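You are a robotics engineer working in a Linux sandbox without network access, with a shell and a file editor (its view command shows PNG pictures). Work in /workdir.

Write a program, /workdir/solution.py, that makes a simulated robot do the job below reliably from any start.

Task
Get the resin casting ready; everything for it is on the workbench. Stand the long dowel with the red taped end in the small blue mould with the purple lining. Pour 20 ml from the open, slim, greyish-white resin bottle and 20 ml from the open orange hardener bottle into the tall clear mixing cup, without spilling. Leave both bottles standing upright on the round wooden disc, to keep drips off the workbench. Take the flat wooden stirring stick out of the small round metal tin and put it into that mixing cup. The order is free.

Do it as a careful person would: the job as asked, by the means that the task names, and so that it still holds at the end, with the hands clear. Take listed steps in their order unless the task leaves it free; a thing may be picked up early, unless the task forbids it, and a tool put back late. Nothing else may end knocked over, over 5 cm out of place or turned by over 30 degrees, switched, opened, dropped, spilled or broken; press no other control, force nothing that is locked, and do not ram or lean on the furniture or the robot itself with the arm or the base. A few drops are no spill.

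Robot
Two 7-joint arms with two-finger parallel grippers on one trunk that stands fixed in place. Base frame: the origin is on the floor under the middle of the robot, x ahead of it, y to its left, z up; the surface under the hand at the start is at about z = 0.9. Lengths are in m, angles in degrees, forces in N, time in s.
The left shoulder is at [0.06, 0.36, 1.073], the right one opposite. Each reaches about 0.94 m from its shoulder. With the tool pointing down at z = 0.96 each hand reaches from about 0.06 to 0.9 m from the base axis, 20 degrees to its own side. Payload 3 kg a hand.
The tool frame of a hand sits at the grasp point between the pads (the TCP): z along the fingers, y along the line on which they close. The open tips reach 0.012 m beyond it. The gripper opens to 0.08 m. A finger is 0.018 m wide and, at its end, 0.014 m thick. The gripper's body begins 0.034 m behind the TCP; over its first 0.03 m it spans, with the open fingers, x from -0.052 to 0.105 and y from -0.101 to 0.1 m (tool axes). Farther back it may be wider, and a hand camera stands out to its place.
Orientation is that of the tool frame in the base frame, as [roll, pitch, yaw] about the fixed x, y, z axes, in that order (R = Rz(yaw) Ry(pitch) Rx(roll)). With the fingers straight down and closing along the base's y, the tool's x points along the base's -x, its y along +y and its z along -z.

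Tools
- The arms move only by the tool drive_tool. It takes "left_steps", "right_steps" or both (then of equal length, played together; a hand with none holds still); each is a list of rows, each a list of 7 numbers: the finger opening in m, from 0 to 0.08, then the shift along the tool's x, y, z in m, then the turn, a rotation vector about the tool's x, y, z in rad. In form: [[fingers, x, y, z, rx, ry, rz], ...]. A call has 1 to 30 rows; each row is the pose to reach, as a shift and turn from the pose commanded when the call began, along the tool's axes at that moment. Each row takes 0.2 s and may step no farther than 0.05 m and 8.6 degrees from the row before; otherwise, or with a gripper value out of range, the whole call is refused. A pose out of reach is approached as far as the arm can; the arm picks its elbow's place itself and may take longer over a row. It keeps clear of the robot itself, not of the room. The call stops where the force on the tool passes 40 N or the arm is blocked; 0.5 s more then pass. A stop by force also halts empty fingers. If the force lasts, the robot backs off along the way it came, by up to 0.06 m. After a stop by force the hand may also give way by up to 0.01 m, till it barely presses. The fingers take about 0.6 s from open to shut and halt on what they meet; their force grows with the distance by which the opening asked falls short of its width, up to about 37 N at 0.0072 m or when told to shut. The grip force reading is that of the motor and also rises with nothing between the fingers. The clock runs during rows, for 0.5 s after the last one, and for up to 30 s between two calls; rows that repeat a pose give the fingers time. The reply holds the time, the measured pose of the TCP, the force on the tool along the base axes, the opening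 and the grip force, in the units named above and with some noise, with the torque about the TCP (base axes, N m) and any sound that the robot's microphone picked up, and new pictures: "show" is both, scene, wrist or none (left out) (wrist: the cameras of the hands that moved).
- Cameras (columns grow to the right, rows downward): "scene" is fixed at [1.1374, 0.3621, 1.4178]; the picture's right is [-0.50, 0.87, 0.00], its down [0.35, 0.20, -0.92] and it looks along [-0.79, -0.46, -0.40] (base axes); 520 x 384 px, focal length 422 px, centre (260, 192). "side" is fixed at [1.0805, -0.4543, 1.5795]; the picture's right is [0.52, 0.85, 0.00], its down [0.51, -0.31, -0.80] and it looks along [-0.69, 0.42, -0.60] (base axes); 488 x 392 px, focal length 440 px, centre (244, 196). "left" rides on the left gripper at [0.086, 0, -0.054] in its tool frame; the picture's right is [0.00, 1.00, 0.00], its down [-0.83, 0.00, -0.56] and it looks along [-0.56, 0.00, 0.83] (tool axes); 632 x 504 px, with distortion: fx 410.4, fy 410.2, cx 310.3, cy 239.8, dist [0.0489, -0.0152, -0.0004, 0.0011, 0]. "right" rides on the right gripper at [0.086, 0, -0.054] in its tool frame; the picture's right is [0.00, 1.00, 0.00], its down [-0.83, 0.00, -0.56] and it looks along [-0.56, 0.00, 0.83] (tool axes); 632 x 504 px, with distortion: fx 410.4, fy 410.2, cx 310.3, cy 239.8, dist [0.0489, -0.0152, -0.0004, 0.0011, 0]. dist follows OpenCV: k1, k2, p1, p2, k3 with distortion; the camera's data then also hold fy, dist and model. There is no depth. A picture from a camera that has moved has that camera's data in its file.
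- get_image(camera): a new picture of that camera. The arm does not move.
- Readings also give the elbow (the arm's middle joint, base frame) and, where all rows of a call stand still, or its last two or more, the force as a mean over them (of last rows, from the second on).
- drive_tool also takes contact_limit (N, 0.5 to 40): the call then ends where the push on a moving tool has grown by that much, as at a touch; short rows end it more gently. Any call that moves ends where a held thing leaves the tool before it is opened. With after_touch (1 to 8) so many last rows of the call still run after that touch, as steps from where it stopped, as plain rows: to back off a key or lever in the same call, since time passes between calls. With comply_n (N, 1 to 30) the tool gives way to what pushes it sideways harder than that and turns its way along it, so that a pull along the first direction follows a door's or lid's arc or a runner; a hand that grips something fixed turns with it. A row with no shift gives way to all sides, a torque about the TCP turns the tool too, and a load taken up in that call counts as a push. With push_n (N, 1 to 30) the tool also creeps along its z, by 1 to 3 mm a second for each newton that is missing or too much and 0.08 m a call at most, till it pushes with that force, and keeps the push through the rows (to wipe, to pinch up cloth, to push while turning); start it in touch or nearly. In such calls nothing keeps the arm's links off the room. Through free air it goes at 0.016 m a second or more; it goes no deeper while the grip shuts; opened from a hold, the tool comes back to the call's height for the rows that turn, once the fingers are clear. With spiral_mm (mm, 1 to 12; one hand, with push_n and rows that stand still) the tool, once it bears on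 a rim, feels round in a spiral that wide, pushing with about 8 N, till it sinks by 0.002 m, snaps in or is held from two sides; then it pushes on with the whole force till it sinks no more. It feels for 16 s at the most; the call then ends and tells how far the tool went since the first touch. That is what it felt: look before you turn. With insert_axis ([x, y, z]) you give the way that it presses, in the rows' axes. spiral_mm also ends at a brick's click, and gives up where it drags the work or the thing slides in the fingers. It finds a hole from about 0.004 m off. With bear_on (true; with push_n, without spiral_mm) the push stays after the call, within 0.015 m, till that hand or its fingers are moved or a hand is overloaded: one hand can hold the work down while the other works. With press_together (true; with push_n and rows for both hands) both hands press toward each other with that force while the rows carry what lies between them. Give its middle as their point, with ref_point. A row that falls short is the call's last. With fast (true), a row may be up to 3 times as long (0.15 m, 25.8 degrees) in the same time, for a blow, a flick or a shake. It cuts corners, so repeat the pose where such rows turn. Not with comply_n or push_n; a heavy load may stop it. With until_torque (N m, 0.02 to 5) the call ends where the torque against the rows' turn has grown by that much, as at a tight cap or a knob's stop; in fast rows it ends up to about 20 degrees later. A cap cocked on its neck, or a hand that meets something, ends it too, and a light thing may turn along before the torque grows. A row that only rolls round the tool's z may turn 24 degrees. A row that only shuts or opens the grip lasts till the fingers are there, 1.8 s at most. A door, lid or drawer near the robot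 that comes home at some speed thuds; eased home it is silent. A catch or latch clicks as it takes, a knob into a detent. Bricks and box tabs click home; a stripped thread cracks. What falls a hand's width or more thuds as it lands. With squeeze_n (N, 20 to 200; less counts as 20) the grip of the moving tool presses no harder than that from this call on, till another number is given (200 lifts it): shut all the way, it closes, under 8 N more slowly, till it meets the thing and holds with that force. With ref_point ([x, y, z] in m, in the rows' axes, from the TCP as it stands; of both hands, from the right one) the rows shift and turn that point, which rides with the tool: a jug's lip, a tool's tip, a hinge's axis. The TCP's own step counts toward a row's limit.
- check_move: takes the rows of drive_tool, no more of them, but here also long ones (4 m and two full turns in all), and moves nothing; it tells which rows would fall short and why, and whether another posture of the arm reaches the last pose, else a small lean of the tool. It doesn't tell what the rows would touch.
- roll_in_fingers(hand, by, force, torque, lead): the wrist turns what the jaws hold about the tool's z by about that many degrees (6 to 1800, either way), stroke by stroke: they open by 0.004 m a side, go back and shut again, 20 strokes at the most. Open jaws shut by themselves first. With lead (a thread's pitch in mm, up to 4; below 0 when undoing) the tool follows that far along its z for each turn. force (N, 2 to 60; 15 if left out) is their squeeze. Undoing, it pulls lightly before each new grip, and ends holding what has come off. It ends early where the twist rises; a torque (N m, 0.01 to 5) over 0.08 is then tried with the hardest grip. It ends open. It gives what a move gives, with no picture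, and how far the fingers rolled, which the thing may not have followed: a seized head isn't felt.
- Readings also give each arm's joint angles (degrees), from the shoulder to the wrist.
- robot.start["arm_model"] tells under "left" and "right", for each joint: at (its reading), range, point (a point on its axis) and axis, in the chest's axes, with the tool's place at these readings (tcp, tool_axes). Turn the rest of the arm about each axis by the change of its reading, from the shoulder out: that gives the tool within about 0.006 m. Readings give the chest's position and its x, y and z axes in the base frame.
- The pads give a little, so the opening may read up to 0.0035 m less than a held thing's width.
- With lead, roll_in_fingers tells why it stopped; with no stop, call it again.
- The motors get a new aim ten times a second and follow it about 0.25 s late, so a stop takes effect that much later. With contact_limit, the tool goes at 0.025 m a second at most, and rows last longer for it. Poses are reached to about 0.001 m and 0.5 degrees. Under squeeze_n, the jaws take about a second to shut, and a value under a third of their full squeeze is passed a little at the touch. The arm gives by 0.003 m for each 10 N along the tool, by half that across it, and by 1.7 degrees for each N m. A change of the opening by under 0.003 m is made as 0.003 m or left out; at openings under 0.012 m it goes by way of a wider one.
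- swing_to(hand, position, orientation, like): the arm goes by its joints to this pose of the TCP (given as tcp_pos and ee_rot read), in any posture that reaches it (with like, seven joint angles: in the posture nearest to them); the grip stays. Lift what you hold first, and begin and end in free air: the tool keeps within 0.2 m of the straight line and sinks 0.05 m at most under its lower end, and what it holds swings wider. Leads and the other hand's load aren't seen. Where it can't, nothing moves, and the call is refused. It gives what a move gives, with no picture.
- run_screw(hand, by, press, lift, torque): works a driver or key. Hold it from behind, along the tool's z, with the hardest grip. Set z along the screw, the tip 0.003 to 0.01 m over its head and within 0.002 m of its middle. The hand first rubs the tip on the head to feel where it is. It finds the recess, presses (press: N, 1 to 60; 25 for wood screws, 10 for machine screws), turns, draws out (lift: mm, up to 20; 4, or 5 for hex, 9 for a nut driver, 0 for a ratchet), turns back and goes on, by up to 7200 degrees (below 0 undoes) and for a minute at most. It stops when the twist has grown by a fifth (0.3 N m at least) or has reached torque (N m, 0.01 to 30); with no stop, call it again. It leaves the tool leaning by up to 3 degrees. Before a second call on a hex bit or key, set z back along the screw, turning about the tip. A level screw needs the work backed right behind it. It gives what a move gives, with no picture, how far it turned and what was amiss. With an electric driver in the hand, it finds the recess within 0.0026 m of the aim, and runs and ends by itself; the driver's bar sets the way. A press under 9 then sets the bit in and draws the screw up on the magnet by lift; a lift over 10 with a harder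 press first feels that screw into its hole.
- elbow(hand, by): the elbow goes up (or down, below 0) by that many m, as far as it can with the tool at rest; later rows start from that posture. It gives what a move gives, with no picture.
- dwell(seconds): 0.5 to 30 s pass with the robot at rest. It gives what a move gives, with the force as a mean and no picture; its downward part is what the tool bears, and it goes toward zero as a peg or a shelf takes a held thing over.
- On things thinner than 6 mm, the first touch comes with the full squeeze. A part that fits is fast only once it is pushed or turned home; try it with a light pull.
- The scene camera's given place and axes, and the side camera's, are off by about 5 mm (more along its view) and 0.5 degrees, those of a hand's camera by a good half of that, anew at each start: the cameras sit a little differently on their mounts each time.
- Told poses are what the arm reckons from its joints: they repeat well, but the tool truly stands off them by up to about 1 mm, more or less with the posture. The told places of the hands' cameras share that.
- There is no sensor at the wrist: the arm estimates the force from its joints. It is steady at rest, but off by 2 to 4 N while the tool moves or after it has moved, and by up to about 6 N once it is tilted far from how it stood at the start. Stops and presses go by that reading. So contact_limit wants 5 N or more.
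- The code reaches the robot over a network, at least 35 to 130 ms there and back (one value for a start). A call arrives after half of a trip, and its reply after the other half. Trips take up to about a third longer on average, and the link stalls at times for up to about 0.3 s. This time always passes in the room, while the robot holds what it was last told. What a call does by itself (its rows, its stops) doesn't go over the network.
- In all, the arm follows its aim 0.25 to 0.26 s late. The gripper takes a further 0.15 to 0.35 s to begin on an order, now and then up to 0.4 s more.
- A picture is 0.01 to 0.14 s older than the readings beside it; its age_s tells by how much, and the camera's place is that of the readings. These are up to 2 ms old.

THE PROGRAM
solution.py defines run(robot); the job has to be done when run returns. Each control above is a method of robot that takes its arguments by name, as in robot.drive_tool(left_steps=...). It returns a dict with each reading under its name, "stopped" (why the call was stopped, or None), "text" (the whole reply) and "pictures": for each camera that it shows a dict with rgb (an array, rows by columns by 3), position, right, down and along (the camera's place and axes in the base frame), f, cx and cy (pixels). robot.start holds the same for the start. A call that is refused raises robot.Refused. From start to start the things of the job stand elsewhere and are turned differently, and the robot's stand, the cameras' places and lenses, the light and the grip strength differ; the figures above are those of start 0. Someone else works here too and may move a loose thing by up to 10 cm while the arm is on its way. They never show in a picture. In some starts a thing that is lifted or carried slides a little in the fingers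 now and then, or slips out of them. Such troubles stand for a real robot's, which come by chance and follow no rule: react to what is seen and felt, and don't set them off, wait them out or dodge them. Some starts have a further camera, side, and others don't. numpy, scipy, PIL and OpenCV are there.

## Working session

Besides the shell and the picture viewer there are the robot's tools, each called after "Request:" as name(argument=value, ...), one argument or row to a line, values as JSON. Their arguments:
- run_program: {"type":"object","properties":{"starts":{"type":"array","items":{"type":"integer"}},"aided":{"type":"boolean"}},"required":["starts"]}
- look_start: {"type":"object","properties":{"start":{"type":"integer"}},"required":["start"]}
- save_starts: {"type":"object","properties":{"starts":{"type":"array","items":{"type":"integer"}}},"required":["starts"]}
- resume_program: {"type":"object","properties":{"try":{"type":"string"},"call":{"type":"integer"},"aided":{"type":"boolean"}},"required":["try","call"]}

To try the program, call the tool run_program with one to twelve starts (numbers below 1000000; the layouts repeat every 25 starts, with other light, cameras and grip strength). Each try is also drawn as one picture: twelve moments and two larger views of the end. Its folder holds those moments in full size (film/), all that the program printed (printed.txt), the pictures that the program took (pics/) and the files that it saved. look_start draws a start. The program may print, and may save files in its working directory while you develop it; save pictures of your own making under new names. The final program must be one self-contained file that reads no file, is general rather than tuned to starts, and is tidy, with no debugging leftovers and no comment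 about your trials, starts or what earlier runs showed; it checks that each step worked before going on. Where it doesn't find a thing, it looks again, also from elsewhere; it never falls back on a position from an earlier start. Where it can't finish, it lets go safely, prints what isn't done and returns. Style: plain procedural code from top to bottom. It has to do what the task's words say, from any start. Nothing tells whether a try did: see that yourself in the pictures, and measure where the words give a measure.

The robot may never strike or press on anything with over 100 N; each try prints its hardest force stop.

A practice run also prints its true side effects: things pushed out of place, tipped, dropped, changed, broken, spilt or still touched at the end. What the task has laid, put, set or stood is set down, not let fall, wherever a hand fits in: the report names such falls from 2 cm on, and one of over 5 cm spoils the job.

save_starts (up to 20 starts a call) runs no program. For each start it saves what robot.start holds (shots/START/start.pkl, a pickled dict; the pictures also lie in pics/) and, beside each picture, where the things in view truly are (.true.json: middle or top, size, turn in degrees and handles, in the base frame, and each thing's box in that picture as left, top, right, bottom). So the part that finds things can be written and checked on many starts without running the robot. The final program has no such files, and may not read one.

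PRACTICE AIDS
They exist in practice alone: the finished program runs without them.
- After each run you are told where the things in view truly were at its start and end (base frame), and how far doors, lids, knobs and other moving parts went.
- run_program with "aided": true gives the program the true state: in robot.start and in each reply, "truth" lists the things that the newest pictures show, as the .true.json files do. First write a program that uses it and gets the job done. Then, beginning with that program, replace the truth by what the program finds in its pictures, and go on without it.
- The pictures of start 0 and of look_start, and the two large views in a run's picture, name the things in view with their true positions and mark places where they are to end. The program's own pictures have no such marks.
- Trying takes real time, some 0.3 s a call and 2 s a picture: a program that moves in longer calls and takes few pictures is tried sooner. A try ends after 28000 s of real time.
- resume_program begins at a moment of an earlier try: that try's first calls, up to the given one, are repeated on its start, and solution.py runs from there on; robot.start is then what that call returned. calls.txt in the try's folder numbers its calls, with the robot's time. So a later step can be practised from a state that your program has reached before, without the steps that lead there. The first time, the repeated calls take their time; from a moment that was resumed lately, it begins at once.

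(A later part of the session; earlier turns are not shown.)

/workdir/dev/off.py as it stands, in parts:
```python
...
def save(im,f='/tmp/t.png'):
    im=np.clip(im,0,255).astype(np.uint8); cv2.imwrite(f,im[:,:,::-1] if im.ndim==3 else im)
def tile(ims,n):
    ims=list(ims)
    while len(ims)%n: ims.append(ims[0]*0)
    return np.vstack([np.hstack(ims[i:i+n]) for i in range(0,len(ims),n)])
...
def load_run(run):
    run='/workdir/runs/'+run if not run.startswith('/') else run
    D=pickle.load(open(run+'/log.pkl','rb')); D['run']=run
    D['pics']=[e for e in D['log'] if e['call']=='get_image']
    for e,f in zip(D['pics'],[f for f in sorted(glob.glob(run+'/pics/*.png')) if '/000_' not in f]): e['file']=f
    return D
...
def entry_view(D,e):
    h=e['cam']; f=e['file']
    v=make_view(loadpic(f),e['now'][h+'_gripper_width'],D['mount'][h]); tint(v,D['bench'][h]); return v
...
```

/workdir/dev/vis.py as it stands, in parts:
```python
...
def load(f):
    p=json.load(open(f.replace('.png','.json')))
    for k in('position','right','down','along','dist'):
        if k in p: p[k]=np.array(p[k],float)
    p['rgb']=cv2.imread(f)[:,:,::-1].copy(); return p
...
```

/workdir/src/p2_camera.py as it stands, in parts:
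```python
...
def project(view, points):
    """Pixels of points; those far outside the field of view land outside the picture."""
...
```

Request:
run_program(
  starts=[1002,2009,3014,4001,5004,6006,7011,8013],
)

```text
start 1002: the program ran to its end; ended at 759 s after 475 calls; force stops 0; side effects: none; picture: runs/017_start1002/film.png
truly, at the start (base frame, m): taped dowel middle [0.341, 0.451, 0.903], turned -153.0 degrees; silicone mould middle [0.398, 0.053, 0.931], turned 90.0 degrees; resin bottle middle [0.39, -0.2, 0.96], turned -14.0 degrees; mixing cup middle [0.59, -0.132, 0.947], turned -138.0 degrees; round table top middle [0.459, -0.443, 0.909], turned -94.0 degrees; hardener bottle middle [0.811, -0.186, 0.96], turned 7.0 degrees; stirring stick middle [0.571, 0.181, 0.954], turned 85.0 degrees; resin box lid middle [0.424, 0.329, 1.042], turned to 36.5 degrees (shut 0.0, open 170.0); putty plug middle [0.771, 0.095, 1.007], turned 90.0 degrees; stick tin middle [0.56, 0.17, 0.934], turned 90.0 degrees; resin box middle [0.423, 0.329, 0.963], turned 60.0 degrees; vase middle [0.771, 0.095, 0.96], turned 90.0 degrees; measuring cup middle [0.569, 0.082, 0.916], turned -120.0 degrees; bottle cap middle [0.7, -0.35, 0.908], turned 90.0 degrees; bottle cap middle [0.7, -0.42, 0.908], turned 90.0 degrees; measuring cup middle [0.575, 0.014, 0.916], turned 110.0 degrees
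truly, at the end (base frame, m): taped dowel middle [0.341, 0.021, 1.011], turned 30.0 degrees; silicone mould middle [0.398, 0.054, 0.931], turned 90.0 degrees; resin bottle middle [0.416, -0.418, 0.978], turned 31.0 degrees; mixing cup middle [0.59, -0.132, 0.947], turned -138.0 degrees; round table top middle [0.459, -0.443, 0.909], turned -94.0 degrees; hardener bottle middle [0.501, -0.468, 0.978], turned 36.0 degrees; stirring stick middle [0.603, -0.134, 0.958], turned -9.0 degrees; resin box lid middle [0.424, 0.329, 1.042], turned to 36.5 degrees (shut 0.0, open 170.0); sheathing tape middle [0.43, -0.65, 0.93], turned 90.0 degrees; paint stand middle [0.409, 0.586, 0.925], turned 24.0 degrees; tape scrap middle [0.355, 0.571, 0.911], turned 26.0 degrees; paint stand middle [0.378, 0.67, 0.924], turned 102.0 degrees; paint stand middle [0.259, 0.638, 0.925], turned 82.0 degrees; resin box middle [0.423, 0.329, 0.963], turned 60.0 degrees
truly, parts that move: resin box lid turns from 0 (shut) to 170 (open) degrees: 36.5 at the start, 36.5 to 36.5 on the way, 36.5 at the end
clock 758.5 calls 475 real 2318 {'resin': 20.9, 'hardener': 20.4} undone []

start 2009: the program ran to its end; ended at 944 s after 562 calls; force stops 0; side effects: none; picture: runs/017_start2009/film.png
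truly, at the start (base frame, m): taped dowel middle [0.399, 0.25, 0.903], turned -176.0 degrees; silicone mould middle [0.398, 0.053, 0.931], turned 90.0 degrees; resin bottle middle [0.51, -0.32, 0.96], turned 179.0 degrees; mixing cup middle [0.74, -0.106, 0.947], turned 99.0 degrees; round table top middle [0.33, -0.378, 0.909], turned 2.0 degrees; hardener bottle middle [0.498, -0.07, 0.96], turned -125.0 degrees; stirring stick middle [0.571, 0.181, 0.954], turned 85.0 degrees; resin box lid middle [0.424, 0.329, 1.042], turned to 36.5 degrees (shut 0.0, open 170.0); stick tin middle [0.56, 0.17, 0.934], turned 90.0 degrees; resin box middle [0.423, 0.329, 0.963], turned 60.0 degrees; measuring cup middle [0.569, 0.082, 0.916], turned -120.0 degrees; plywood offcut middle [0.415, 0.091, 0.906], turned 94.0 degrees; crumpled cling film middle [0.398, 0.048, 0.918]; putty plug middle [0.771, 0.095, 1.007], turned 90.0 degrees; measuring cup middle [0.575, 0.014, 0.916], turned 110.0 degrees; vase middle [0.771, 0.095, 0.96], turned 90.0 degrees
truly, at the end (base frame, m): taped dowel middle [0.397, 0.119, 1.011], turned -90.0 degrees; silicone mould middle [0.398, 0.052, 0.931], turned 90.0 degrees; resin bottle middle [0.282, -0.366, 0.978], turned -91.0 degrees; mixing cup middle [0.74, -0.106, 0.947], turned 99.0 degrees; round table top middle [0.33, -0.378, 0.909], turned 2.0 degrees; hardener bottle middle [0.376, -0.392, 0.978], turned -93.0 degrees; stirring stick middle [0.741, -0.108, 0.961], turned 118.0 degrees; resin box lid middle [0.424, 0.329, 1.042], turned to 36.5 degrees (shut 0.0, open 170.0); sheathing tape middle [0.43, -0.65, 0.93], turned 90.0 degrees; paint stand middle [0.409, 0.586, 0.925], turned 24.0 degrees; tape scrap middle [0.355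, 0.571, 0.911], turned 26.0 degrees; paint stand middle [0.378, 0.67, 0.924], turned 102.0 degrees; paint stand middle [0.259, 0.638, 0.925], turned 82.0 degrees; resin box middle [0.423, 0.329, 0.963], turned 60.0 degrees
truly, parts that move: resin box lid turns from 0 (shut) to 170 (open) degrees: 36.5 at the start, 36.5 to 36.5 on the way, 36.5 at the end
clock 944.0 calls 562 real 2749 {'resin': 19.4, 'hardener': 19.4} undone []

start 3014: the program ran to its end; ended at 782 s after 473 calls; force stops 0; side effects: none; picture: runs/017_start3014/film.png
truly, at the start (base frame, m): taped dowel middle [0.443, 0.496, 0.903], turned -160.0 degrees; silicone mould middle [0.397, 0.104, 0.931], turned 90.0 degrees; resin bottle middle [0.53, -0.015, 0.96], turned 177.0 degrees; mixing cup middle [0.663, -0.102, 0.947], turned -64.0 degrees; round table top middle [0.362, -0.366, 0.909], turned -42.0 degrees; hardener bottle middle [0.682, 0.037, 0.96], turned 162.0 degrees; stirring stick middle [0.571, 0.231, 0.954], turned 85.0 degrees; resin box lid middle [0.424, 0.379, 1.042], turned to 36.5 degrees (shut 0.0, open 170.0); resin box middle [0.423, 0.38, 0.963], turned 60.0 degrees; stick tin middle [0.56, 0.22, 0.934], turned 90.0 degrees; putty scrap middle [0.636, -0.194, 0.901], turned 62.0 degrees; putty plug middle [0.77, 0.145, 1.007], turned 90.0 degrees; bottle cap middle [0.7, -0.3, 0.908], turned 90.0 degrees; bottle cap middle [0.7, -0.37, 0.908], turned 90.0 degrees; measuring cup middle [0.568, 0.132, 0.916], turned -120.0 degrees; vase middle [0.77, 0.145, 0.96], turned 90.0 degrees
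truly, at the end (base frame, m): taped dowel middle [0.342, 0.072, 1.011], turned 30.0 degrees; silicone mould middle [0.4, 0.105, 0.931], turned 91.0 degrees; resin bottle middle [0.322, -0.342, 0.978], turned -92.0 degrees; mixing cup middle [0.663, -0.102, 0.947], turned -64.0 degrees; round table top middle [0.362, -0.366, 0.909], turned -42.0 degrees; hardener bottle middle [0.405, -0.344, 0.978], turned -78.0 degrees; stirring stick middle [0.66, -0.1, 0.961], turned -43.0 degrees; resin box lid middle [0.424, 0.379, 1.042], turned to 36.5 degrees (shut 0.0, open 170.0); sheathing tape middle [0.43, -0.6, 0.93], turned 90.0 degrees; resin box middle [0.423, 0.38, 0.963], turned 60.0 degrees; tape scrap middle [0.355, 0.621, 0.911], turned 26.0 degrees; paint stand middle [0.409, 0.636, 0.925], turned 24.0 degrees; paint stand middle [0.259, 0.688, 0.925], turned 82.0 degrees
truly, parts that move: resin box lid turns from 0 (shut) to 170 (open) degrees: 36.5 at the start, 36.5 to 36.5 on the way, 36.5 at the end
clock 781.5 calls 473 real 2261 {'resin': 21.6, 'hardener': 19.1} undone []

start 4001: the program ran to its end; ended at 801 s after 482 calls; force stops 0; side effects: none; picture: runs/017_start4001/film.png
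truly, at the start (base frame, m): taped dowel middle [0.412, 0.332, 0.903], turned -7.0 degrees; silicone mould middle [0.448, 0.153, 0.931], turned 90.0 degrees; resin bottle middle [0.48, -0.1, 0.96], turned 90.0 degrees; mixing cup middle [0.609, -0.012, 0.947], turned 63.0 degrees; round table top middle [0.413, -0.275, 0.909], turned 105.0 degrees; hardener bottle middle [0.802, -0.121, 0.96], turned 33.0 degrees; stirring stick middle [0.621, 0.281, 0.954], turned 85.0 degrees; resin box lid middle [0.474, 0.429, 1.042], turned to 36.5 degrees (shut 0.0, open 170.0); resin box middle [0.473, 0.429, 0.963], turned 60.0 degrees; stick tin middle [0.61, 0.27, 0.934], turned 90.0 degrees; measuring cup middle [0.619, 0.182, 0.916], turned -120.0 degrees; putty plug middle [0.82, 0.195, 1.007], turned 90.0 degrees; plywood offcut middle [0.465, 0.191, 0.906], turned 94.0 degrees; crumpled cling film middle [0.448, 0.148, 0.918]; putty scrap middle [0.686, -0.144, 0.901], turned 62.0 degrees; measuring cup middle [0.625, 0.114, 0.916], turned 110.0 degrees
truly, at the end (base frame, m): taped dowel middle [0.393, 0.186, 1.011], turned -30.0 degrees; silicone mould middle [0.45, 0.154, 0.931], turned 90.0 degrees; resin bottle middle [0.368, -0.287, 0.978], turned 166.0 degrees; mixing cup middle [0.609, -0.012, 0.947], turned 63.0 degrees; round table top middle [0.413, -0.275, 0.909], turned 105.0 degrees; hardener bottle middle [0.455, -0.251, 0.978], turned 109.0 degrees; stirring stick middle [0.606, -0.01, 0.961], turned 85.0 degrees; resin box lid middle [0.474, 0.429, 1.042], turned to 36.5 degrees (shut 0.0, open 170.0); resin box middle [0.473, 0.429, 0.963], turned 60.0 degrees; sheathing tape middle [0.48, -0.55, 0.93], turned 90.0 degrees; tape measure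 middle [0.38, -0.73, 0.933], turned 110.0 degrees; tape scrap middle [0.405, 0.671, 0.911], turned 26.0 degrees; paint stand middle [0.459, 0.686, 0.925], turned 24.0 degrees
truly, parts that move: resin box lid turns from 0 (shut) to 170 (open) degrees: 36.5 at the start, 36.5 to 36.5 on the way, 36.5 at the end
clock 801.2 calls 482 real 2362 {'resin': 19.6, 'hardener': 20.4} undone []

start 5004: the program ran to its end; ended at 833 s after 499 calls; force stops 0; side effects: none; picture: runs/017_start5004/film.png
truly, at the start (base frame, m): taped dowel middle [0.556, 0.29, 0.903], turned 179.0 degrees; silicone mould middle [0.397, 0.104, 0.931], turned 90.0 degrees; resin bottle middle [0.396, -0.176, 0.96], turned -65.0 degrees; mixing cup middle [0.687, -0.055, 0.947], turned 74.0 degrees; round table top middle [0.382, -0.347, 0.909], turned -176.0 degrees; hardener bottle middle [0.782, -0.134, 0.96], turned -72.0 degrees; stirring stick middle [0.571, 0.231, 0.954], turned 85.0 degrees; putty plug middle [0.77, 0.145, 1.007], turned 90.0 degrees; resin box lid middle [0.424, 0.379, 1.042], turned to 36.5 degrees (shut 0.0, open 170.0); stick tin middle [0.56, 0.22, 0.934], turned 90.0 degrees; measuring cup middle [0.568, 0.132, 0.916], turned -120.0 degrees; measuring cup middle [0.574, 0.064, 0.916], turned 110.0 degrees; vase middle [0.77, 0.145, 0.96], turned 90.0 degrees; crumpled cling film middle [0.398, 0.099, 0.918]; plywood offcut middle [0.414, 0.141, 0.906], turned 94.0 degrees; resin box middle [0.423, 0.38, 0.963], turned 60.0 degrees
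truly, at the end (base frame, m): taped dowel middle [0.364, 0.16, 1.011], turned -60.0 degrees; silicone mould middle [0.397, 0.104, 0.931], turned 90.0 degrees; resin bottle middle [0.336, -0.334, 0.978], turned -66.0 degrees; mixing cup middle [0.687, -0.055, 0.947], turned 74.0 degrees; round table top middle [0.382, -0.347, 0.909], turned -176.0 degrees; hardener bottle middle [0.428, -0.334, 0.978], turned 78.0 degrees; stirring stick middle [0.699, -0.059, 0.958], turned -19.0 degrees; resin box lid middle [0.424, 0.379, 1.042], turned to 36.5 degrees (shut 0.0, open 170.0); sheathing tape middle [0.43, -0.6, 0.93], turned 90.0 degrees; resin box middle [0.423, 0.38, 0.963], turned 60.0 degrees; tape scrap middle [0.355, 0.621, 0.911], turned 26.0 degrees; paint stand middle [0.409, 0.636, 0.925], turned 24.0 degrees
truly, parts that move: resin box lid turns from 0 (shut) to 170 (open) degrees: 36.5 at the start, 36.5 to 36.5 on the way, 36.5 at the end
clock 832.9 calls 499 real 2370 {'resin': 20.6, 'hardener': 19.9} undone []

start 6006: the program ran to its end; ended at 842 s after 499 calls; force stops 0; side effects: none; picture: runs/017_start6006/film.png
truly, at the start (base frame, m): taped dowel middle [0.412, 0.332, 0.903], turned -7.0 degrees; silicone mould middle [0.448, 0.153, 0.931], turned 90.0 degrees; resin bottle middle [0.399, -0.112, 0.96], turned 63.0 degrees; mixing cup middle [0.636, -0.034, 0.947], turned 24.0 degrees; round table top middle [0.45, -0.303, 0.909], turned 75.0 degrees; hardener bottle middle [0.744, -0.086, 0.96], turned 15.0 degrees; stirring stick middle [0.621, 0.281, 0.954], turned 85.0 degrees; resin box lid middle [0.474, 0.429, 1.042], turned to 36.5 degrees (shut 0.0, open 170.0); resin box middle [0.473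, 0.429, 0.963], turned 60.0 degrees; putty scrap middle [0.686, -0.144, 0.901], turned 62.0 degrees; stick tin middle [0.61, 0.27, 0.934], turned 90.0 degrees; plywood offcut middle [0.465, 0.191, 0.906], turned 94.0 degrees; crumpled cling film middle [0.448, 0.148, 0.918]; bottle cap middle [0.75, -0.25, 0.908], turned 90.0 degrees; measuring cup middle [0.619, 0.182, 0.916], turned -120.0 degrees
truly, at the end (base frame, m): taped dowel middle [0.391, 0.187, 1.011], turned -30.0 degrees; silicone mould middle [0.448, 0.153, 0.931], turned 89.0 degrees; resin bottle middle [0.404, -0.29, 0.978], turned 92.0 degrees; mixing cup middle [0.636, -0.034, 0.947], turned 24.0 degrees; round table top middle [0.45, -0.303, 0.909], turned 74.0 degrees; hardener bottle middle [0.495, -0.29, 0.978], turned 74.0 degrees; stirring stick middle [0.65, -0.038, 0.958], turned -18.0 degrees; resin box lid middle [0.474, 0.429, 1.042], turned to 36.5 degrees (shut 0.0, open 170.0); resin box middle [0.473, 0.429, 0.963], turned 60.0 degrees; sheathing tape middle [0.48, -0.55, 0.93], turned 90.0 degrees; tape measure middle [0.38, -0.73, 0.933], turned 110.0 degrees; tape scrap middle [0.405, 0.671, 0.911], turned 26.0 degrees; paint stand middle [0.459, 0.686, 0.925], turned 24.0 degrees
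truly, parts that move: resin box lid turns from 0 (shut) to 170 (open) degrees: 36.5 at the start, 36.5 to 36.5 on the way, 36.5 at the end
clock 841.7 calls 499 real 2481 {'resin': 19.6, 'hardener': 20.4} undone []

start 7011: the program ran to its end; ended at 753 s after 465 calls; force stops 0; side effects: none; picture: runs/017_start7011/film.png
truly, at the start (base frame, m): taped dowel middle [0.329, 0.229, 0.903], turned -176.0 degrees; silicone mould middle [0.398, 0.053, 0.931], turned 90.0 degrees; resin bottle middle [0.5, -0.22, 0.96], turned 121.0 degrees; mixing cup middle [0.654, -0.186, 0.947], turned 21.0 degrees; round table top middle [0.41, -0.447, 0.909], turned 79.0 degrees; hardener bottle middle [0.672, -0.039, 0.96], turned -174.0 degrees; stirring stick middle [0.571, 0.181, 0.954], turned 85.0 degrees; putty plug middle [0.771, 0.095, 1.007], turned 90.0 degrees; resin box lid middle [0.424, 0.329, 1.042], turned to 36.5 degrees (shut 0.0, open 170.0); stick tin middle [0.56, 0.17, 0.934], turned 90.0 degrees; measuring cup middle [0.569, 0.082, 0.916], turned -120.0 degrees; vase middle [0.771, 0.095, 0.96], turned 90.0 degrees; measuring cup middle [0.575, 0.014, 0.916], turned 110.0 degrees; resin box middle [0.423, 0.329, 0.963], turned 60.0 degrees; plywood offcut middle [0.415, 0.091, 0.906], turned 94.0 degrees; crumpled cling film middle [0.398, 0.048, 0.918]
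truly, at the end (base frame, m): taped dowel middle [0.446, 0.004, 1.009], turned 135.0 degrees; silicone mould middle [0.397, 0.054, 0.931], turned 90.0 degrees; resin bottle middle [0.368, -0.422, 0.978], turned 122.0 degrees; mixing cup middle [0.654, -0.186, 0.947], turned 21.0 degrees; round table top middle [0.41, -0.447, 0.909], turned 79.0 degrees; hardener bottle middle [0.435, -0.406, 0.978], turned -69.0 degrees; stirring stick middle [0.646, -0.177, 0.958], turned 134.0 degrees; resin box lid middle [0.424, 0.329, 1.042], turned to 36.5 degrees (shut 0.0, open 170.0); sheathing tape middle [0.43, -0.65, 0.93], turned 90.0 degrees; paint stand middle [0.409, 0.586, 0.925], turned 24.0 degrees; tape scrap middle [0.355, 0.571, 0.911], turned 26.0 degrees; paint stand middle [0.378, 0.67, 0.924], turned 102.0 degrees; paint stand middle [0.259, 0.638, 0.925], turned 82.0 degrees; resin box middle [0.423, 0.329, 0.963], turned 60.0 degrees
truly, parts that move: resin box lid turns from 0 (shut) to 170 (open) degrees: 36.5 at the start, 36.5 to 36.5 on the way, 36.5 at the end
clock 753.1 calls 465 real 3881 {'resin': 20.4, 'hardener': 19.1} undone []

start 8013: the program ran to its end; ended at 781 s after 480 calls; force stops 0; side effects: none; picture: runs/017_start8013/film.png
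truly, at the start (base frame, m): taped dowel middle [0.327, 0.476, 0.903], turned -4.0 degrees; silicone mould middle [0.398, 0.103, 0.931], turned 90.0 degrees; resin bottle middle [0.465, -0.177, 0.96], turned -128.0 degrees; mixing cup middle [0.737, -0.038, 0.947], turned -70.0 degrees; round table top middle [0.386, -0.384, 0.909], turned -122.0 degrees; hardener bottle middle [0.62, -0.269, 0.96], turned -35.0 degrees; stirring stick middle [0.571, 0.231, 0.954], turned 85.0 degrees; resin box lid middle [0.424, 0.379, 1.042], turned to 36.5 degrees (shut 0.0, open 170.0); stick tin middle [0.56, 0.22, 0.934], turned 90.0 degrees; measuring cup middle [0.569, 0.132, 0.916], turned -120.0 degrees; putty plug middle [0.771, 0.145, 1.007], turned 90.0 degrees; measuring cup middle [0.575, 0.064, 0.916], turned 110.0 degrees; plywood offcut middle [0.415, 0.141, 0.906], turned 94.0 degrees; crumpled cling film middle [0.398, 0.098, 0.918]; resin box middle [0.423, 0.379, 0.963], turned 60.0 degrees; vase middle [0.771, 0.145, 0.96], turned 90.0 degrees
truly, at the end (base frame, m): taped dowel middle [0.38, 0.165, 1.011], turned -75.0 degrees; silicone mould middle [0.398, 0.101, 0.931], turned 89.0 degrees; resin bottle middle [0.345, -0.36, 0.978], turned -97.0 degrees; mixing cup middle [0.737, -0.038, 0.947], turned -70.0 degrees; round table top middle [0.386, -0.384, 0.909], turned -122.0 degrees; hardener bottle middle [0.434, -0.385, 0.978], turned 39.0 degrees; stirring stick middle [0.724, -0.037, 0.958], turned 177.0 degrees; resin box lid middle [0.424, 0.379, 1.042], turned to 36.5 degrees (shut 0.0, open 170.0); sheathing tape middle [0.43, -0.6, 0.93], turned 90.0 degrees; resin box middle [0.423, 0.379, 0.963], turned 60.0 degrees; tape scrap middle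 [0.355, 0.621, 0.911], turned 26.0 degrees; paint stand middle [0.409, 0.636, 0.925], turned 24.0 degrees; paint stand middle [0.259, 0.688, 0.925], turned 82.0 degrees
truly, parts that move: resin box lid turns from 0 (shut) to 170 (open) degrees: 36.5 at the start, 36.5 to 36.5 on the way, 36.5 at the end
clock 781.2 calls 480 real 2384 {'resin': 19.9, 'hardener': 21.1} undone []
```

```bash
cd /workdir && for s in 1002 2009 3014 4001 5004 6006 7011 8013; do echo == $s; grep -E "Setback|STOPPED|SOUND|slid |take the dowel|put the dowel|in mould|Traceback" runs/017_start$s/dev.txt | cut -c1-150 | head -12; done; ls runs/017_start1002 runs/017_start1002/film
```

```text
== 1002
[387 612s] choose take the dowel 1 [(0.09, ('left', (85, -13, 180)))]
[396 648s] choose put the dowel into the mould 5 [(0.67, -150)]
[404 667s] in hand 0.86 slid 0.0019 error  
[475 758s] dowel in mould 0.93 
== 2009
[394 668s] choose take the dowel 36 [(0.44, ('right', (40, 13, 180)))]
[475 803s] choose take the dowel 4 [(0.74, ('left', (100, 0, 0)))]
[484 833s] choose put the dowel into the mould 18 [(0.83, 90)]
[491 848s] in hand 0.88 slid 0.0043 error  
[562 944s] dowel in mould 0.91 
== 3014
[386 631s] choose take the dowel 4 [(0.62, ('left', (205, -13, 180)))]
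[395 669s] choose put the dowel into the mould 12 [(0.76, -150)]
[402 687s] in hand 0.97 slid 0.0027 error  
[473 782s] dowel in mould 0.92 
== 4001
[395 651s] choose take the dowel 4 [(0.57, ('right', (205, 0, 0)))]
[404 690s] choose put the dowel into the mould 7 [(0.83, 150)]
[411 706s] in hand 0.86 slid 0.0015 error  
[482 801s] dowel in mould 0.87 
== 5004
[412 687s] choose take the dowel 4 [(0.55, ('left', (220, 0, 0)))]
[421 721s] choose put the dowel into the mould 6 [(0.83, 120)]
[428 739s] in hand 0.89 slid 0.0025 error  
[499 833s] dowel in mould 0.85 
== 6006
[412 694s] choose take the dowel 4 [(0.54, ('right', (205, 0, 0)))]
[421 727s] choose put the dowel into the mould 7 [(0.83, 150)]
[428 743s] in hand 0.88 slid 0.0017 error  
[499 842s] dowel in mould 0.87 
== 7011
[378 607s] choose take the dowel 4 [(0.6, ('right', (145, 26, 0)))]
[387 642s] choose put the dowel into the mould 8 [(0.87, -45)]
[394 659s] in hand 0.92 slid 0.0012 error  
[465 753s] dowel in mould 0.9 
== 8013
[393 632s] choose take the dowel 4 [(0.16, ('left', (145, 13, 0)))]
[402 672s] choose put the dowel into the mould 12 [(0.83, 105)]
[409 689s] in hand 0.79 slid 0.0028 error  
[480 781s] dowel in mould 0.79 
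runs/017_start1002:
calls.txt
dev.txt
film
film.png
log.pkl
pics
printed.txt
solution.py

runs/017_start1002/film:
00_0s.png
01_26s.png
02_50s.png
03_84s.png
04_143s.png
05_180s.png
06_231s.png
07_287s.png
08_359s.png
09_496s.png
10_635s.png
11_759s.png
```

View /workdir/runs/017_start1002/film.png

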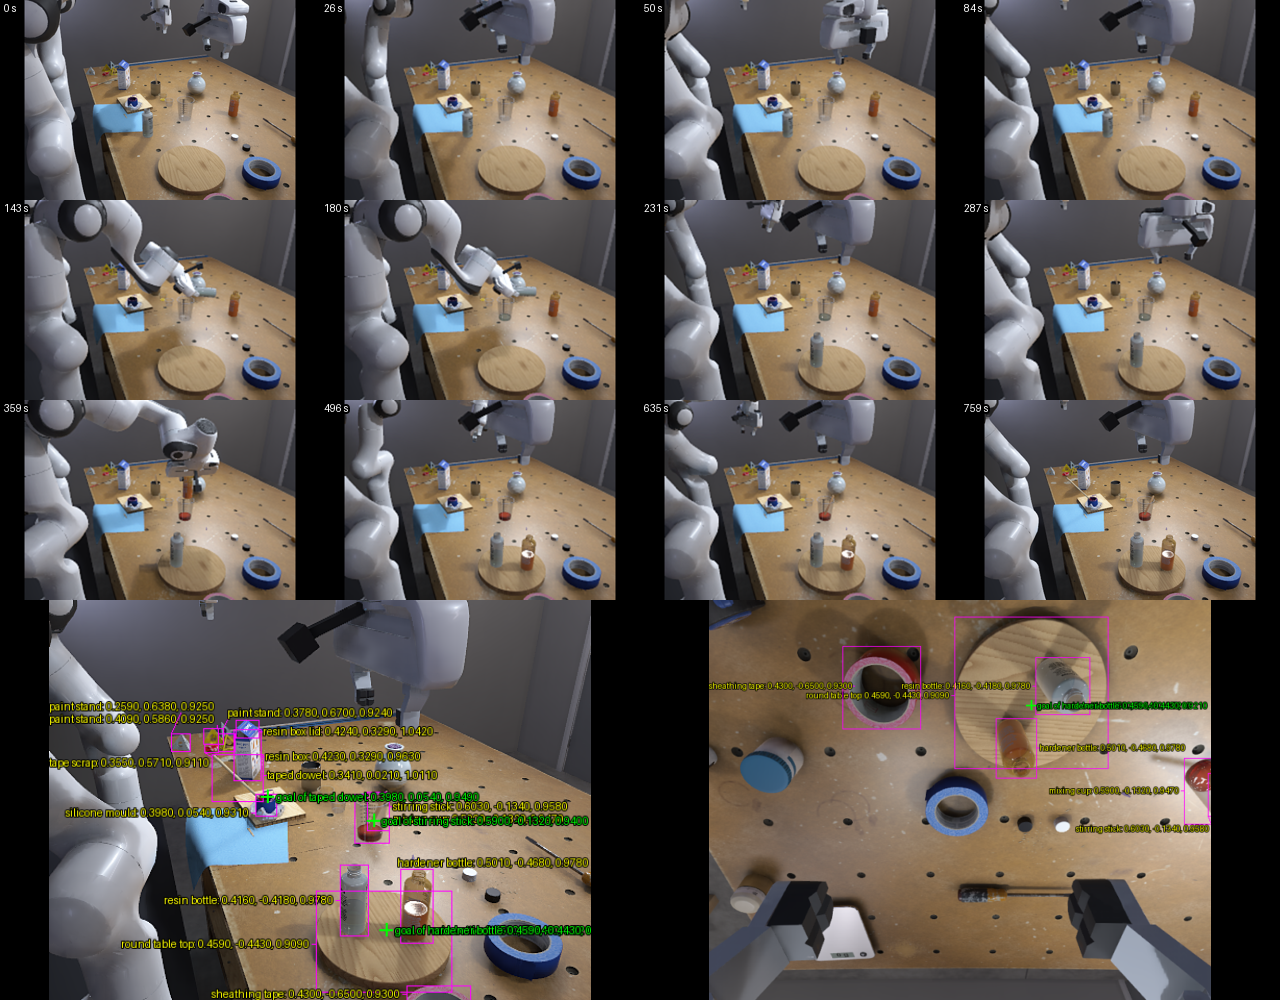

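```bash
cd /workdir && sed -n 1,60p dev/off.py; ls runs/017_start1002/pics | tail -30 | tr '\n' ' '; cat start0/pics/000_scene.json | head -c 600; ls shots | head -30 | tr '\n' ' '
```

```text
import json,glob,pickle,os,sys,time
for f in sorted(glob.glob('/workdir/src/p*.py')): exec(compile(open(f).read(),f,'exec'))
np.set_printoptions(precision=4,suppress=True,linewidth=200)
def loadpic(f):
    p=json.load(open(f.replace('.png','.json')))
    for k in('position','right','down','along','dist'):
        if k in p: p[k]=np.array(p[k],float)
    p['rgb']=cv2.imread(f)[:,:,::-1].copy(); return p
def truth(s):
    T={}
    for f in glob.glob(f'/workdir/shots/{s%25}/pics/*.true.json'):
        for o in json.load(open(f))['things']: T[o['name']]=o
    return T
def start_of(s): return pickle.load(open(f'/workdir/shots/{s%25}/start.pkl','rb'))
def sno(run): return int(run.split('start')[-1])
def save(im,f='/tmp/t.png'):
    im=np.clip(im,0,255).astype(np.uint8); cv2.imwrite(f,im[:,:,::-1] if im.ndim==3 else im)
def tile(ims,n):
    ims=list(ims)
    while len(ims)%n: ims.append(ims[0]*0)
    return np.vstack([np.hstack(ims[i:i+n]) for i in range(0,len(ims),n)])
NAMES={'cup':'mixing cup','disc':'round table top','tin':'stick tin','mould':'silicone mould','resin':'resin bottle','hardener':'hardener bottle'}
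OLD=['/workdir/runs/007_start3']+[f'/workdir/runs/008_start{s}' for s in(1,4,5,6,8,9,10,11,13,14)]
def first_survey(run,hand,n=None):
    n=n or (8 if int(os.path.basename(run)[:3])<12 else 10)
    fs=sorted(f for f in glob.glob(run+f'/pics/*_{hand}.png') if '000_' not in f)[:n]
    V=[make_view(loadpic(f),0.08,np.zeros(6)) for f in fs]
    c='/workdir/dev/cache_'+os.path.basename(run)+hand+'.pkl'
    if os.path.exists(c): M=pickle.load(open(c,'rb'))
    else: M=calibrate(V); pickle.dump(M,open(c,'wb'))
    for v in V: v['eye'],v['axes']=mounted(v,M)
    B=bench_colour(V)
    for v in V: tint(v,B)
    return V,M,B
def load_run(run):
    run='/workdir/runs/'+run if not run.startswith('/') else run
    D=pickle.load(open(run+'/log.pkl','rb')); D['run']=run
    D['pics']=[e for e in D['log'] if e['call']=='get_image']
    for e,f in zip(D['pics'],[f for f in sorted(glob.glob(run+'/pics/*.png')) if '/000_' not in f]): e['file']=f
    return D
def entry_tool(e,h): return frame(e['now'][h+'_tcp_pos'],Rotation.from_euler('xyz',e['now'][h+'_ee_rot'],degrees=True).as_matrix())
def entry_view(D,e):
    h=e['cam']; f=e['file']
    v=make_view(loadpic(f),e['now'][h+'_gripper_width'],D['mount'][h]); tint(v,D['bench'][h]); return v
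def entry_truth(e,name):
    o=[o for o in e['truth'] if o['name']==NAMES.get(name,name)]; return o[0] if o else None
NAMES.update(dowel='taped dowel',stick='stirring stick')
def note(job,*a): pass
def survey_of(run):
    """views of the first survey of a run (cached mounts)"""
    return first_survey(run,'left')[0]+first_survey(run,'right')[0]
ALL=OLD+['/workdir/runs/010_start2','/workdir/runs/010_start7']
def fake_job(s):
    st=start_of(s); job=SimpleNamespace(now=dict(st),arm={h:arm_model(st,h) for h in HANDS},tried=Counter())
    for h in HANDS:
        q=inverse(job.arm[h],frame([0.38,0.55*side(h),1.33],aim(0,90)),np.radians([-15,-35,-15,118,-10,92,-28])); job.now[h+'_joint angles']=np.degrees(q)
    return job
def true_rod(o,L):
    way=np.cos(np.radians(o['tilt']))*heading(o['yaw'])+np.sin(np.radians(o['tilt']))*UP
    return np.array(o['centre'])-0.5*L*way,way
477_left.json 477_left.png 480_left.json 480_left.png 483_left.json 483_left.png 486_left.json 486_left.png 489_left.json 489_left.png 493_right.json 493_right.png 496_right.json 496_right.png 499_right.json 499_right.png 502_right.json 502_right.png 505_right.json 505_right.png 509_right.json 509_right.png 512_right.json 512_right.png 515_right.json 515_right.png 518_right.json 518_right.png 521_right.json 521_right.png {"position": [1.1374, 0.3621, 1.4178], "right": [-0.4989, 0.8667, 0.0], "down": [0.3476, 0.2001, -0.916], "along": [-0.7939, -0.457, -0.4011], "f": 421.9, "cx": 260.0, "cy": 192.0, "age_s": 0.044}0 1 10 11 12 13 14 2 3 4 5 6 7 8 9 
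```

```bash
cd /workdir && cat > /tmp/a.py <<'E'
exec(open('/workdir/dev/off.py').read())
D=load_run('017_start1002')
m=np.array([0.398,0.054,0.94]); ims=[]
def crops(es):
    out=[]
    for e in es:
        v=entry_view(D,e); p=project(v,m[None])[0]
        if 40<p[0]<590 and 40<p[1]<460 and v['free'][int(p[1]),int(p[0])]>0:
            d=np.linalg.norm(v['eye']-m); r=int(0.045*410/d)
            out.append(cv2.resize(cv2.getRectSubPix(v['rgb'],(2*r,2*r),tuple(map(float,p))),(300,300),interpolation=cv2.INTER_CUBIC))
    return out
a=crops(D['pics'][:20])[:4]; b=crops(D['pics'][-21:])[:8]
save(tile(a+b,4))
E
python3 /tmp/a.py; python3 - <<'E'
import json,glob
for f in glob.glob('/workdir/shots/2/pics/*.true.json')[:1]:
    for o in json.load(open(f))['things']:
        if 'mould' in o['name'] or 'dowel' in o['name']: print(o)
E
```

```text
{'name': 'taped dowel', 'centre': [0.341, 0.451, 0.903], 'size': [0.24, 0.007, 0.007], 'yaw': -153.0, 'tilt': 0, 'foot_top_z': [0.9, 0.907], 'box': [375, 236, 401, 312]}
{'name': 'silicone mould', 'centre': [0.397, 0.054, 0.931], 'size': [0.048, 0.048, 0.038], 'yaw': 90.0, 'tilt': 0, 'foot_top_z': [0.912, 0.95], 'box': [243, 224, 260, 244]}
```

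View /tmp/t.png

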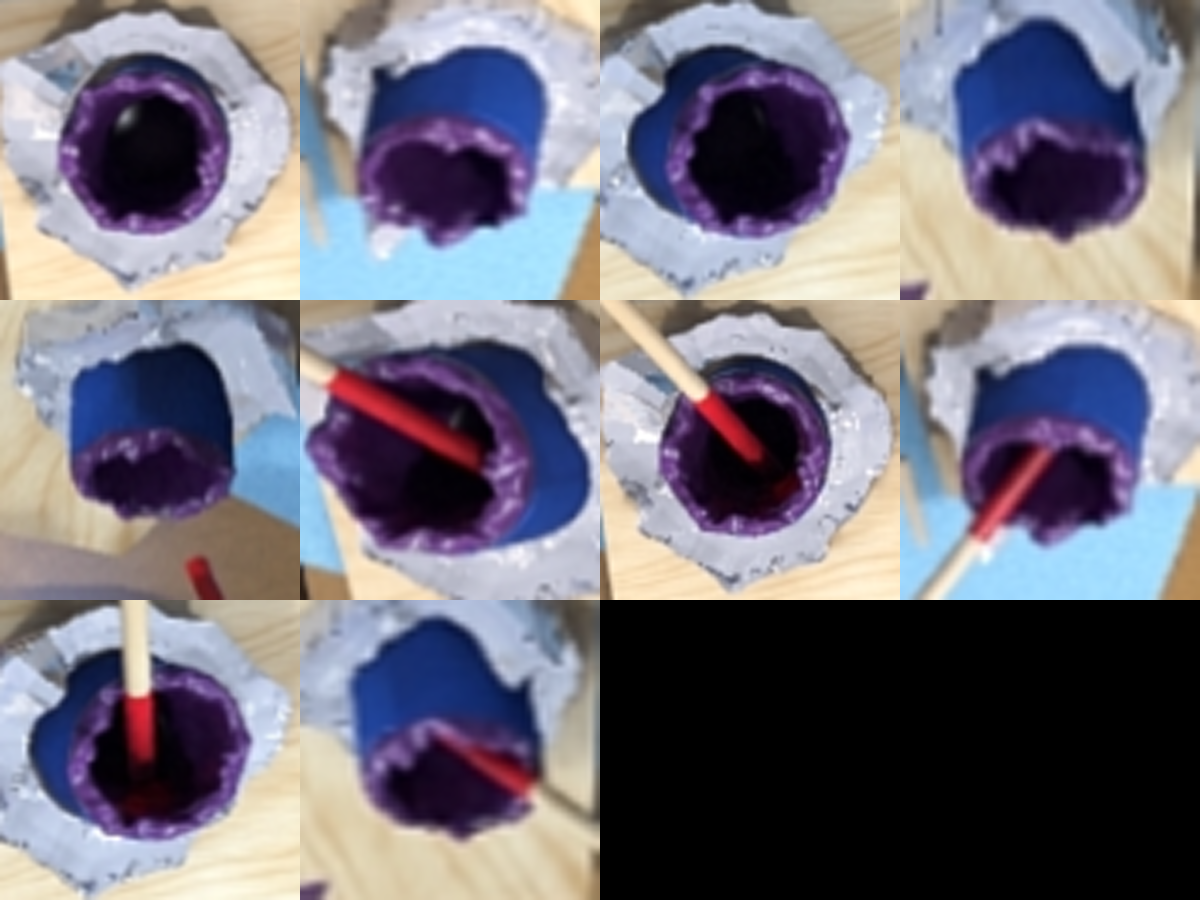

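```bash
cd /workdir && cat > dev/build.sh <<'E'
#!/bin/bash
# usage: build.sh final | build.sh dev [extra files]
cd /workdir
if [ "$1" = final ]; then cat src/p*.py | sed '/^ *#DEV/,/^ *#END/d' | python3 -c "
import sys,re
sys.stdout.write(re.sub(r'\n+(# -{20,} )', r'\n\n\n\1', sys.stdin.read()))" > solution.py
else shift; cat src/p*.py dev/hooks.py "$@" > solution.py; fi
python3 -c "import ast;ast.parse(open('solution.py').read())" && wc -l solution.py
E
dev/build.sh final; awk '{ if (length>130) print FNR": "length }' solution.py | tr '\n' ' '; echo; python3 - <<'E'
import ast,re,builtins
s=open('/workdir/solution.py').read(); t=ast.parse(s)
top=[]
for n in t.body:
    if isinstance(n,(ast.FunctionDef,ast.ClassDef)): top.append(n.name)
    elif isinstance(n,ast.Assign):
        top+= [x.id for tt in n.targets for x in ast.walk(tt) if isinstance(x,ast.Name)]
    elif isinstance(n,(ast.Import,ast.ImportFrom)): top+=[a.asname or a.name for a in n.names]
loads=[x.id for x in ast.walk(t) if isinstance(x,ast.Name) and isinstance(x.ctx,ast.Load)]
print('unused top',[n for n in top if n not in loads])
for f in t.body:
    if isinstance(f,ast.FunctionDef):
        st={x.id for x in ast.walk(f) if isinstance(x,ast.Name) and isinstance(x.ctx,ast.Store)}|{a.arg for x in ast.walk(f) if isinstance(x,ast.arguments) for a in x.args+([x.vararg] if x.vararg else [])+([x.kwarg] if x.kwarg else [])}|{x.name for x in ast.walk(f) if isinstance(x,(ast.FunctionDef,ast.ExceptHandler)) and x is not f and x.name}
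        ld={x.id for x in ast.walk(f) if isinstance(x,ast.Name) and isinstance(x.ctx,ast.Load)}
        u=st-ld-{'_'}; und=ld-st-set(top)-set(dir(builtins)); sh=st&set(top)
        if u or und or sh: print(f.name,'unused',u,'undefined',und,'shadows',sh)
E
grep -n -i -E "dev|debug|trial|start [0-9]|layout|truth|open\(" solution.py
```

```text
1625 solution.py
1076: 133 1354: 140 1371: 135 1417: 131 1568: 138 1569: 138 
unused top ['run']
make_view unused set() undefined set() shadows {'fingers', 'picture'}
calibrate unused set() undefined set() shadows {'column'}
find_bottle unused set() undefined set() shadows {'side', 'forward'}
bottle_outline unused set() undefined set() shadows {'side'}
strip unused set() undefined set() shadows {'side'}
find_dowel unused set() undefined set() shadows {'side'}
postures unused set() undefined set() shadows {'other'}
play unused set() undefined set() shadows {'options'}
move unused set() undefined {'swing', 'pace'} shadows {'options'}
stand_on_disc unused {'back'} undefined set() shadows set()
plan_rod unused set() undefined set() shadows {'place_paths'}
```

```bash
cd /workdir && sed -n '1076p;1354p;1371p;1417p;1568p;1569p' solution.py; grep -n "side(" src/*.py dev/*.py | grep -v aside | cut -c1-120 | head -30; grep -n "\*\*options" src/*.py; grep -n "for column in" src/*.py
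```

```text
        edges = [((-red - 0.5 * yellow) / 0.13, near, 0.0008), ((yellow - 0.3 * red) / 0.13, far, 0.0008), (-red / 0.5, near, 0.004)]
    return {(swing, flip): along(frame([0, 0, STICK_LENGTH - 0.008], turn([1, 0, 0], swing) @ aim(flip, 90)), -0.002 - 0.00015 * abs(swing))
    for spot, tilt, flip in [(spot, tilt, flip) for spot in range(25, 221, 15) for tilt in (-26, -13, 0, 13, 26) for flip in (0, 180)]:
    for spans, counts in (((0.06, 0, 0.009, 0, 30, 0), (41, 1, 7, 1, 61, 1)), ((0.003, 0, 0.002, 0, 1.5, 0), (9, 1, 5, 1, 13, 1))):
            paths = dowel_lay_paths(path[-1], grip, np.vstack([obstacles, circle(mould, 0.12), circle(locate(job, 'disc'), DISC_RADIUS)]))
            put_back(job, hand, paths[choose(job, hand, paths, obstacles, rod_load(grip, (0, DOWEL_LENGTH)), 'lay the dowel down')][::-1])
src/p5_move.py:80:def side(hand):
src/p5_move.py:97:    rest, pose = frame([0.38, 0.55 * side(hand), 1.33], aim(0, 90)), tool_pose(job, hand)
src/p5_move.py:125:        pose = frame(shift + [x, y * side(hand), SURVEY_HEIGHT], aim(azimuth * side(hand), pitch))
src/p5_move.py:212:        way = heading(-azimuth * side(hand))
dev/off.py:56:        q=inverse(job.arm[h],frame([0.38,0.55*side(h),1.33],aim(0,90)),np.radians([-15,-35,-15,118,-10,92,
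src/p5_move.py:25:def play(job, hand, poses, **options):
src/p5_move.py:31:        job.now = job.robot.drive_tool(**{hand + '_steps': rows}, **options)
src/p5_move.py:43:def move(job, hand, *path, pace=0.04, swing=7, **options):
src/p5_move.py:46:    stopped = play(job, hand, poses + poses[-1:], **options)
src/p2_camera.py:97:    first, second, rays_first, rays_second = (np.array(column) for column in zip(*pairs))
src/p2_camera.py:101:        eyes, axes = (np.array(column) for column in zip(*[mounted(view, x) for view in views]))
```

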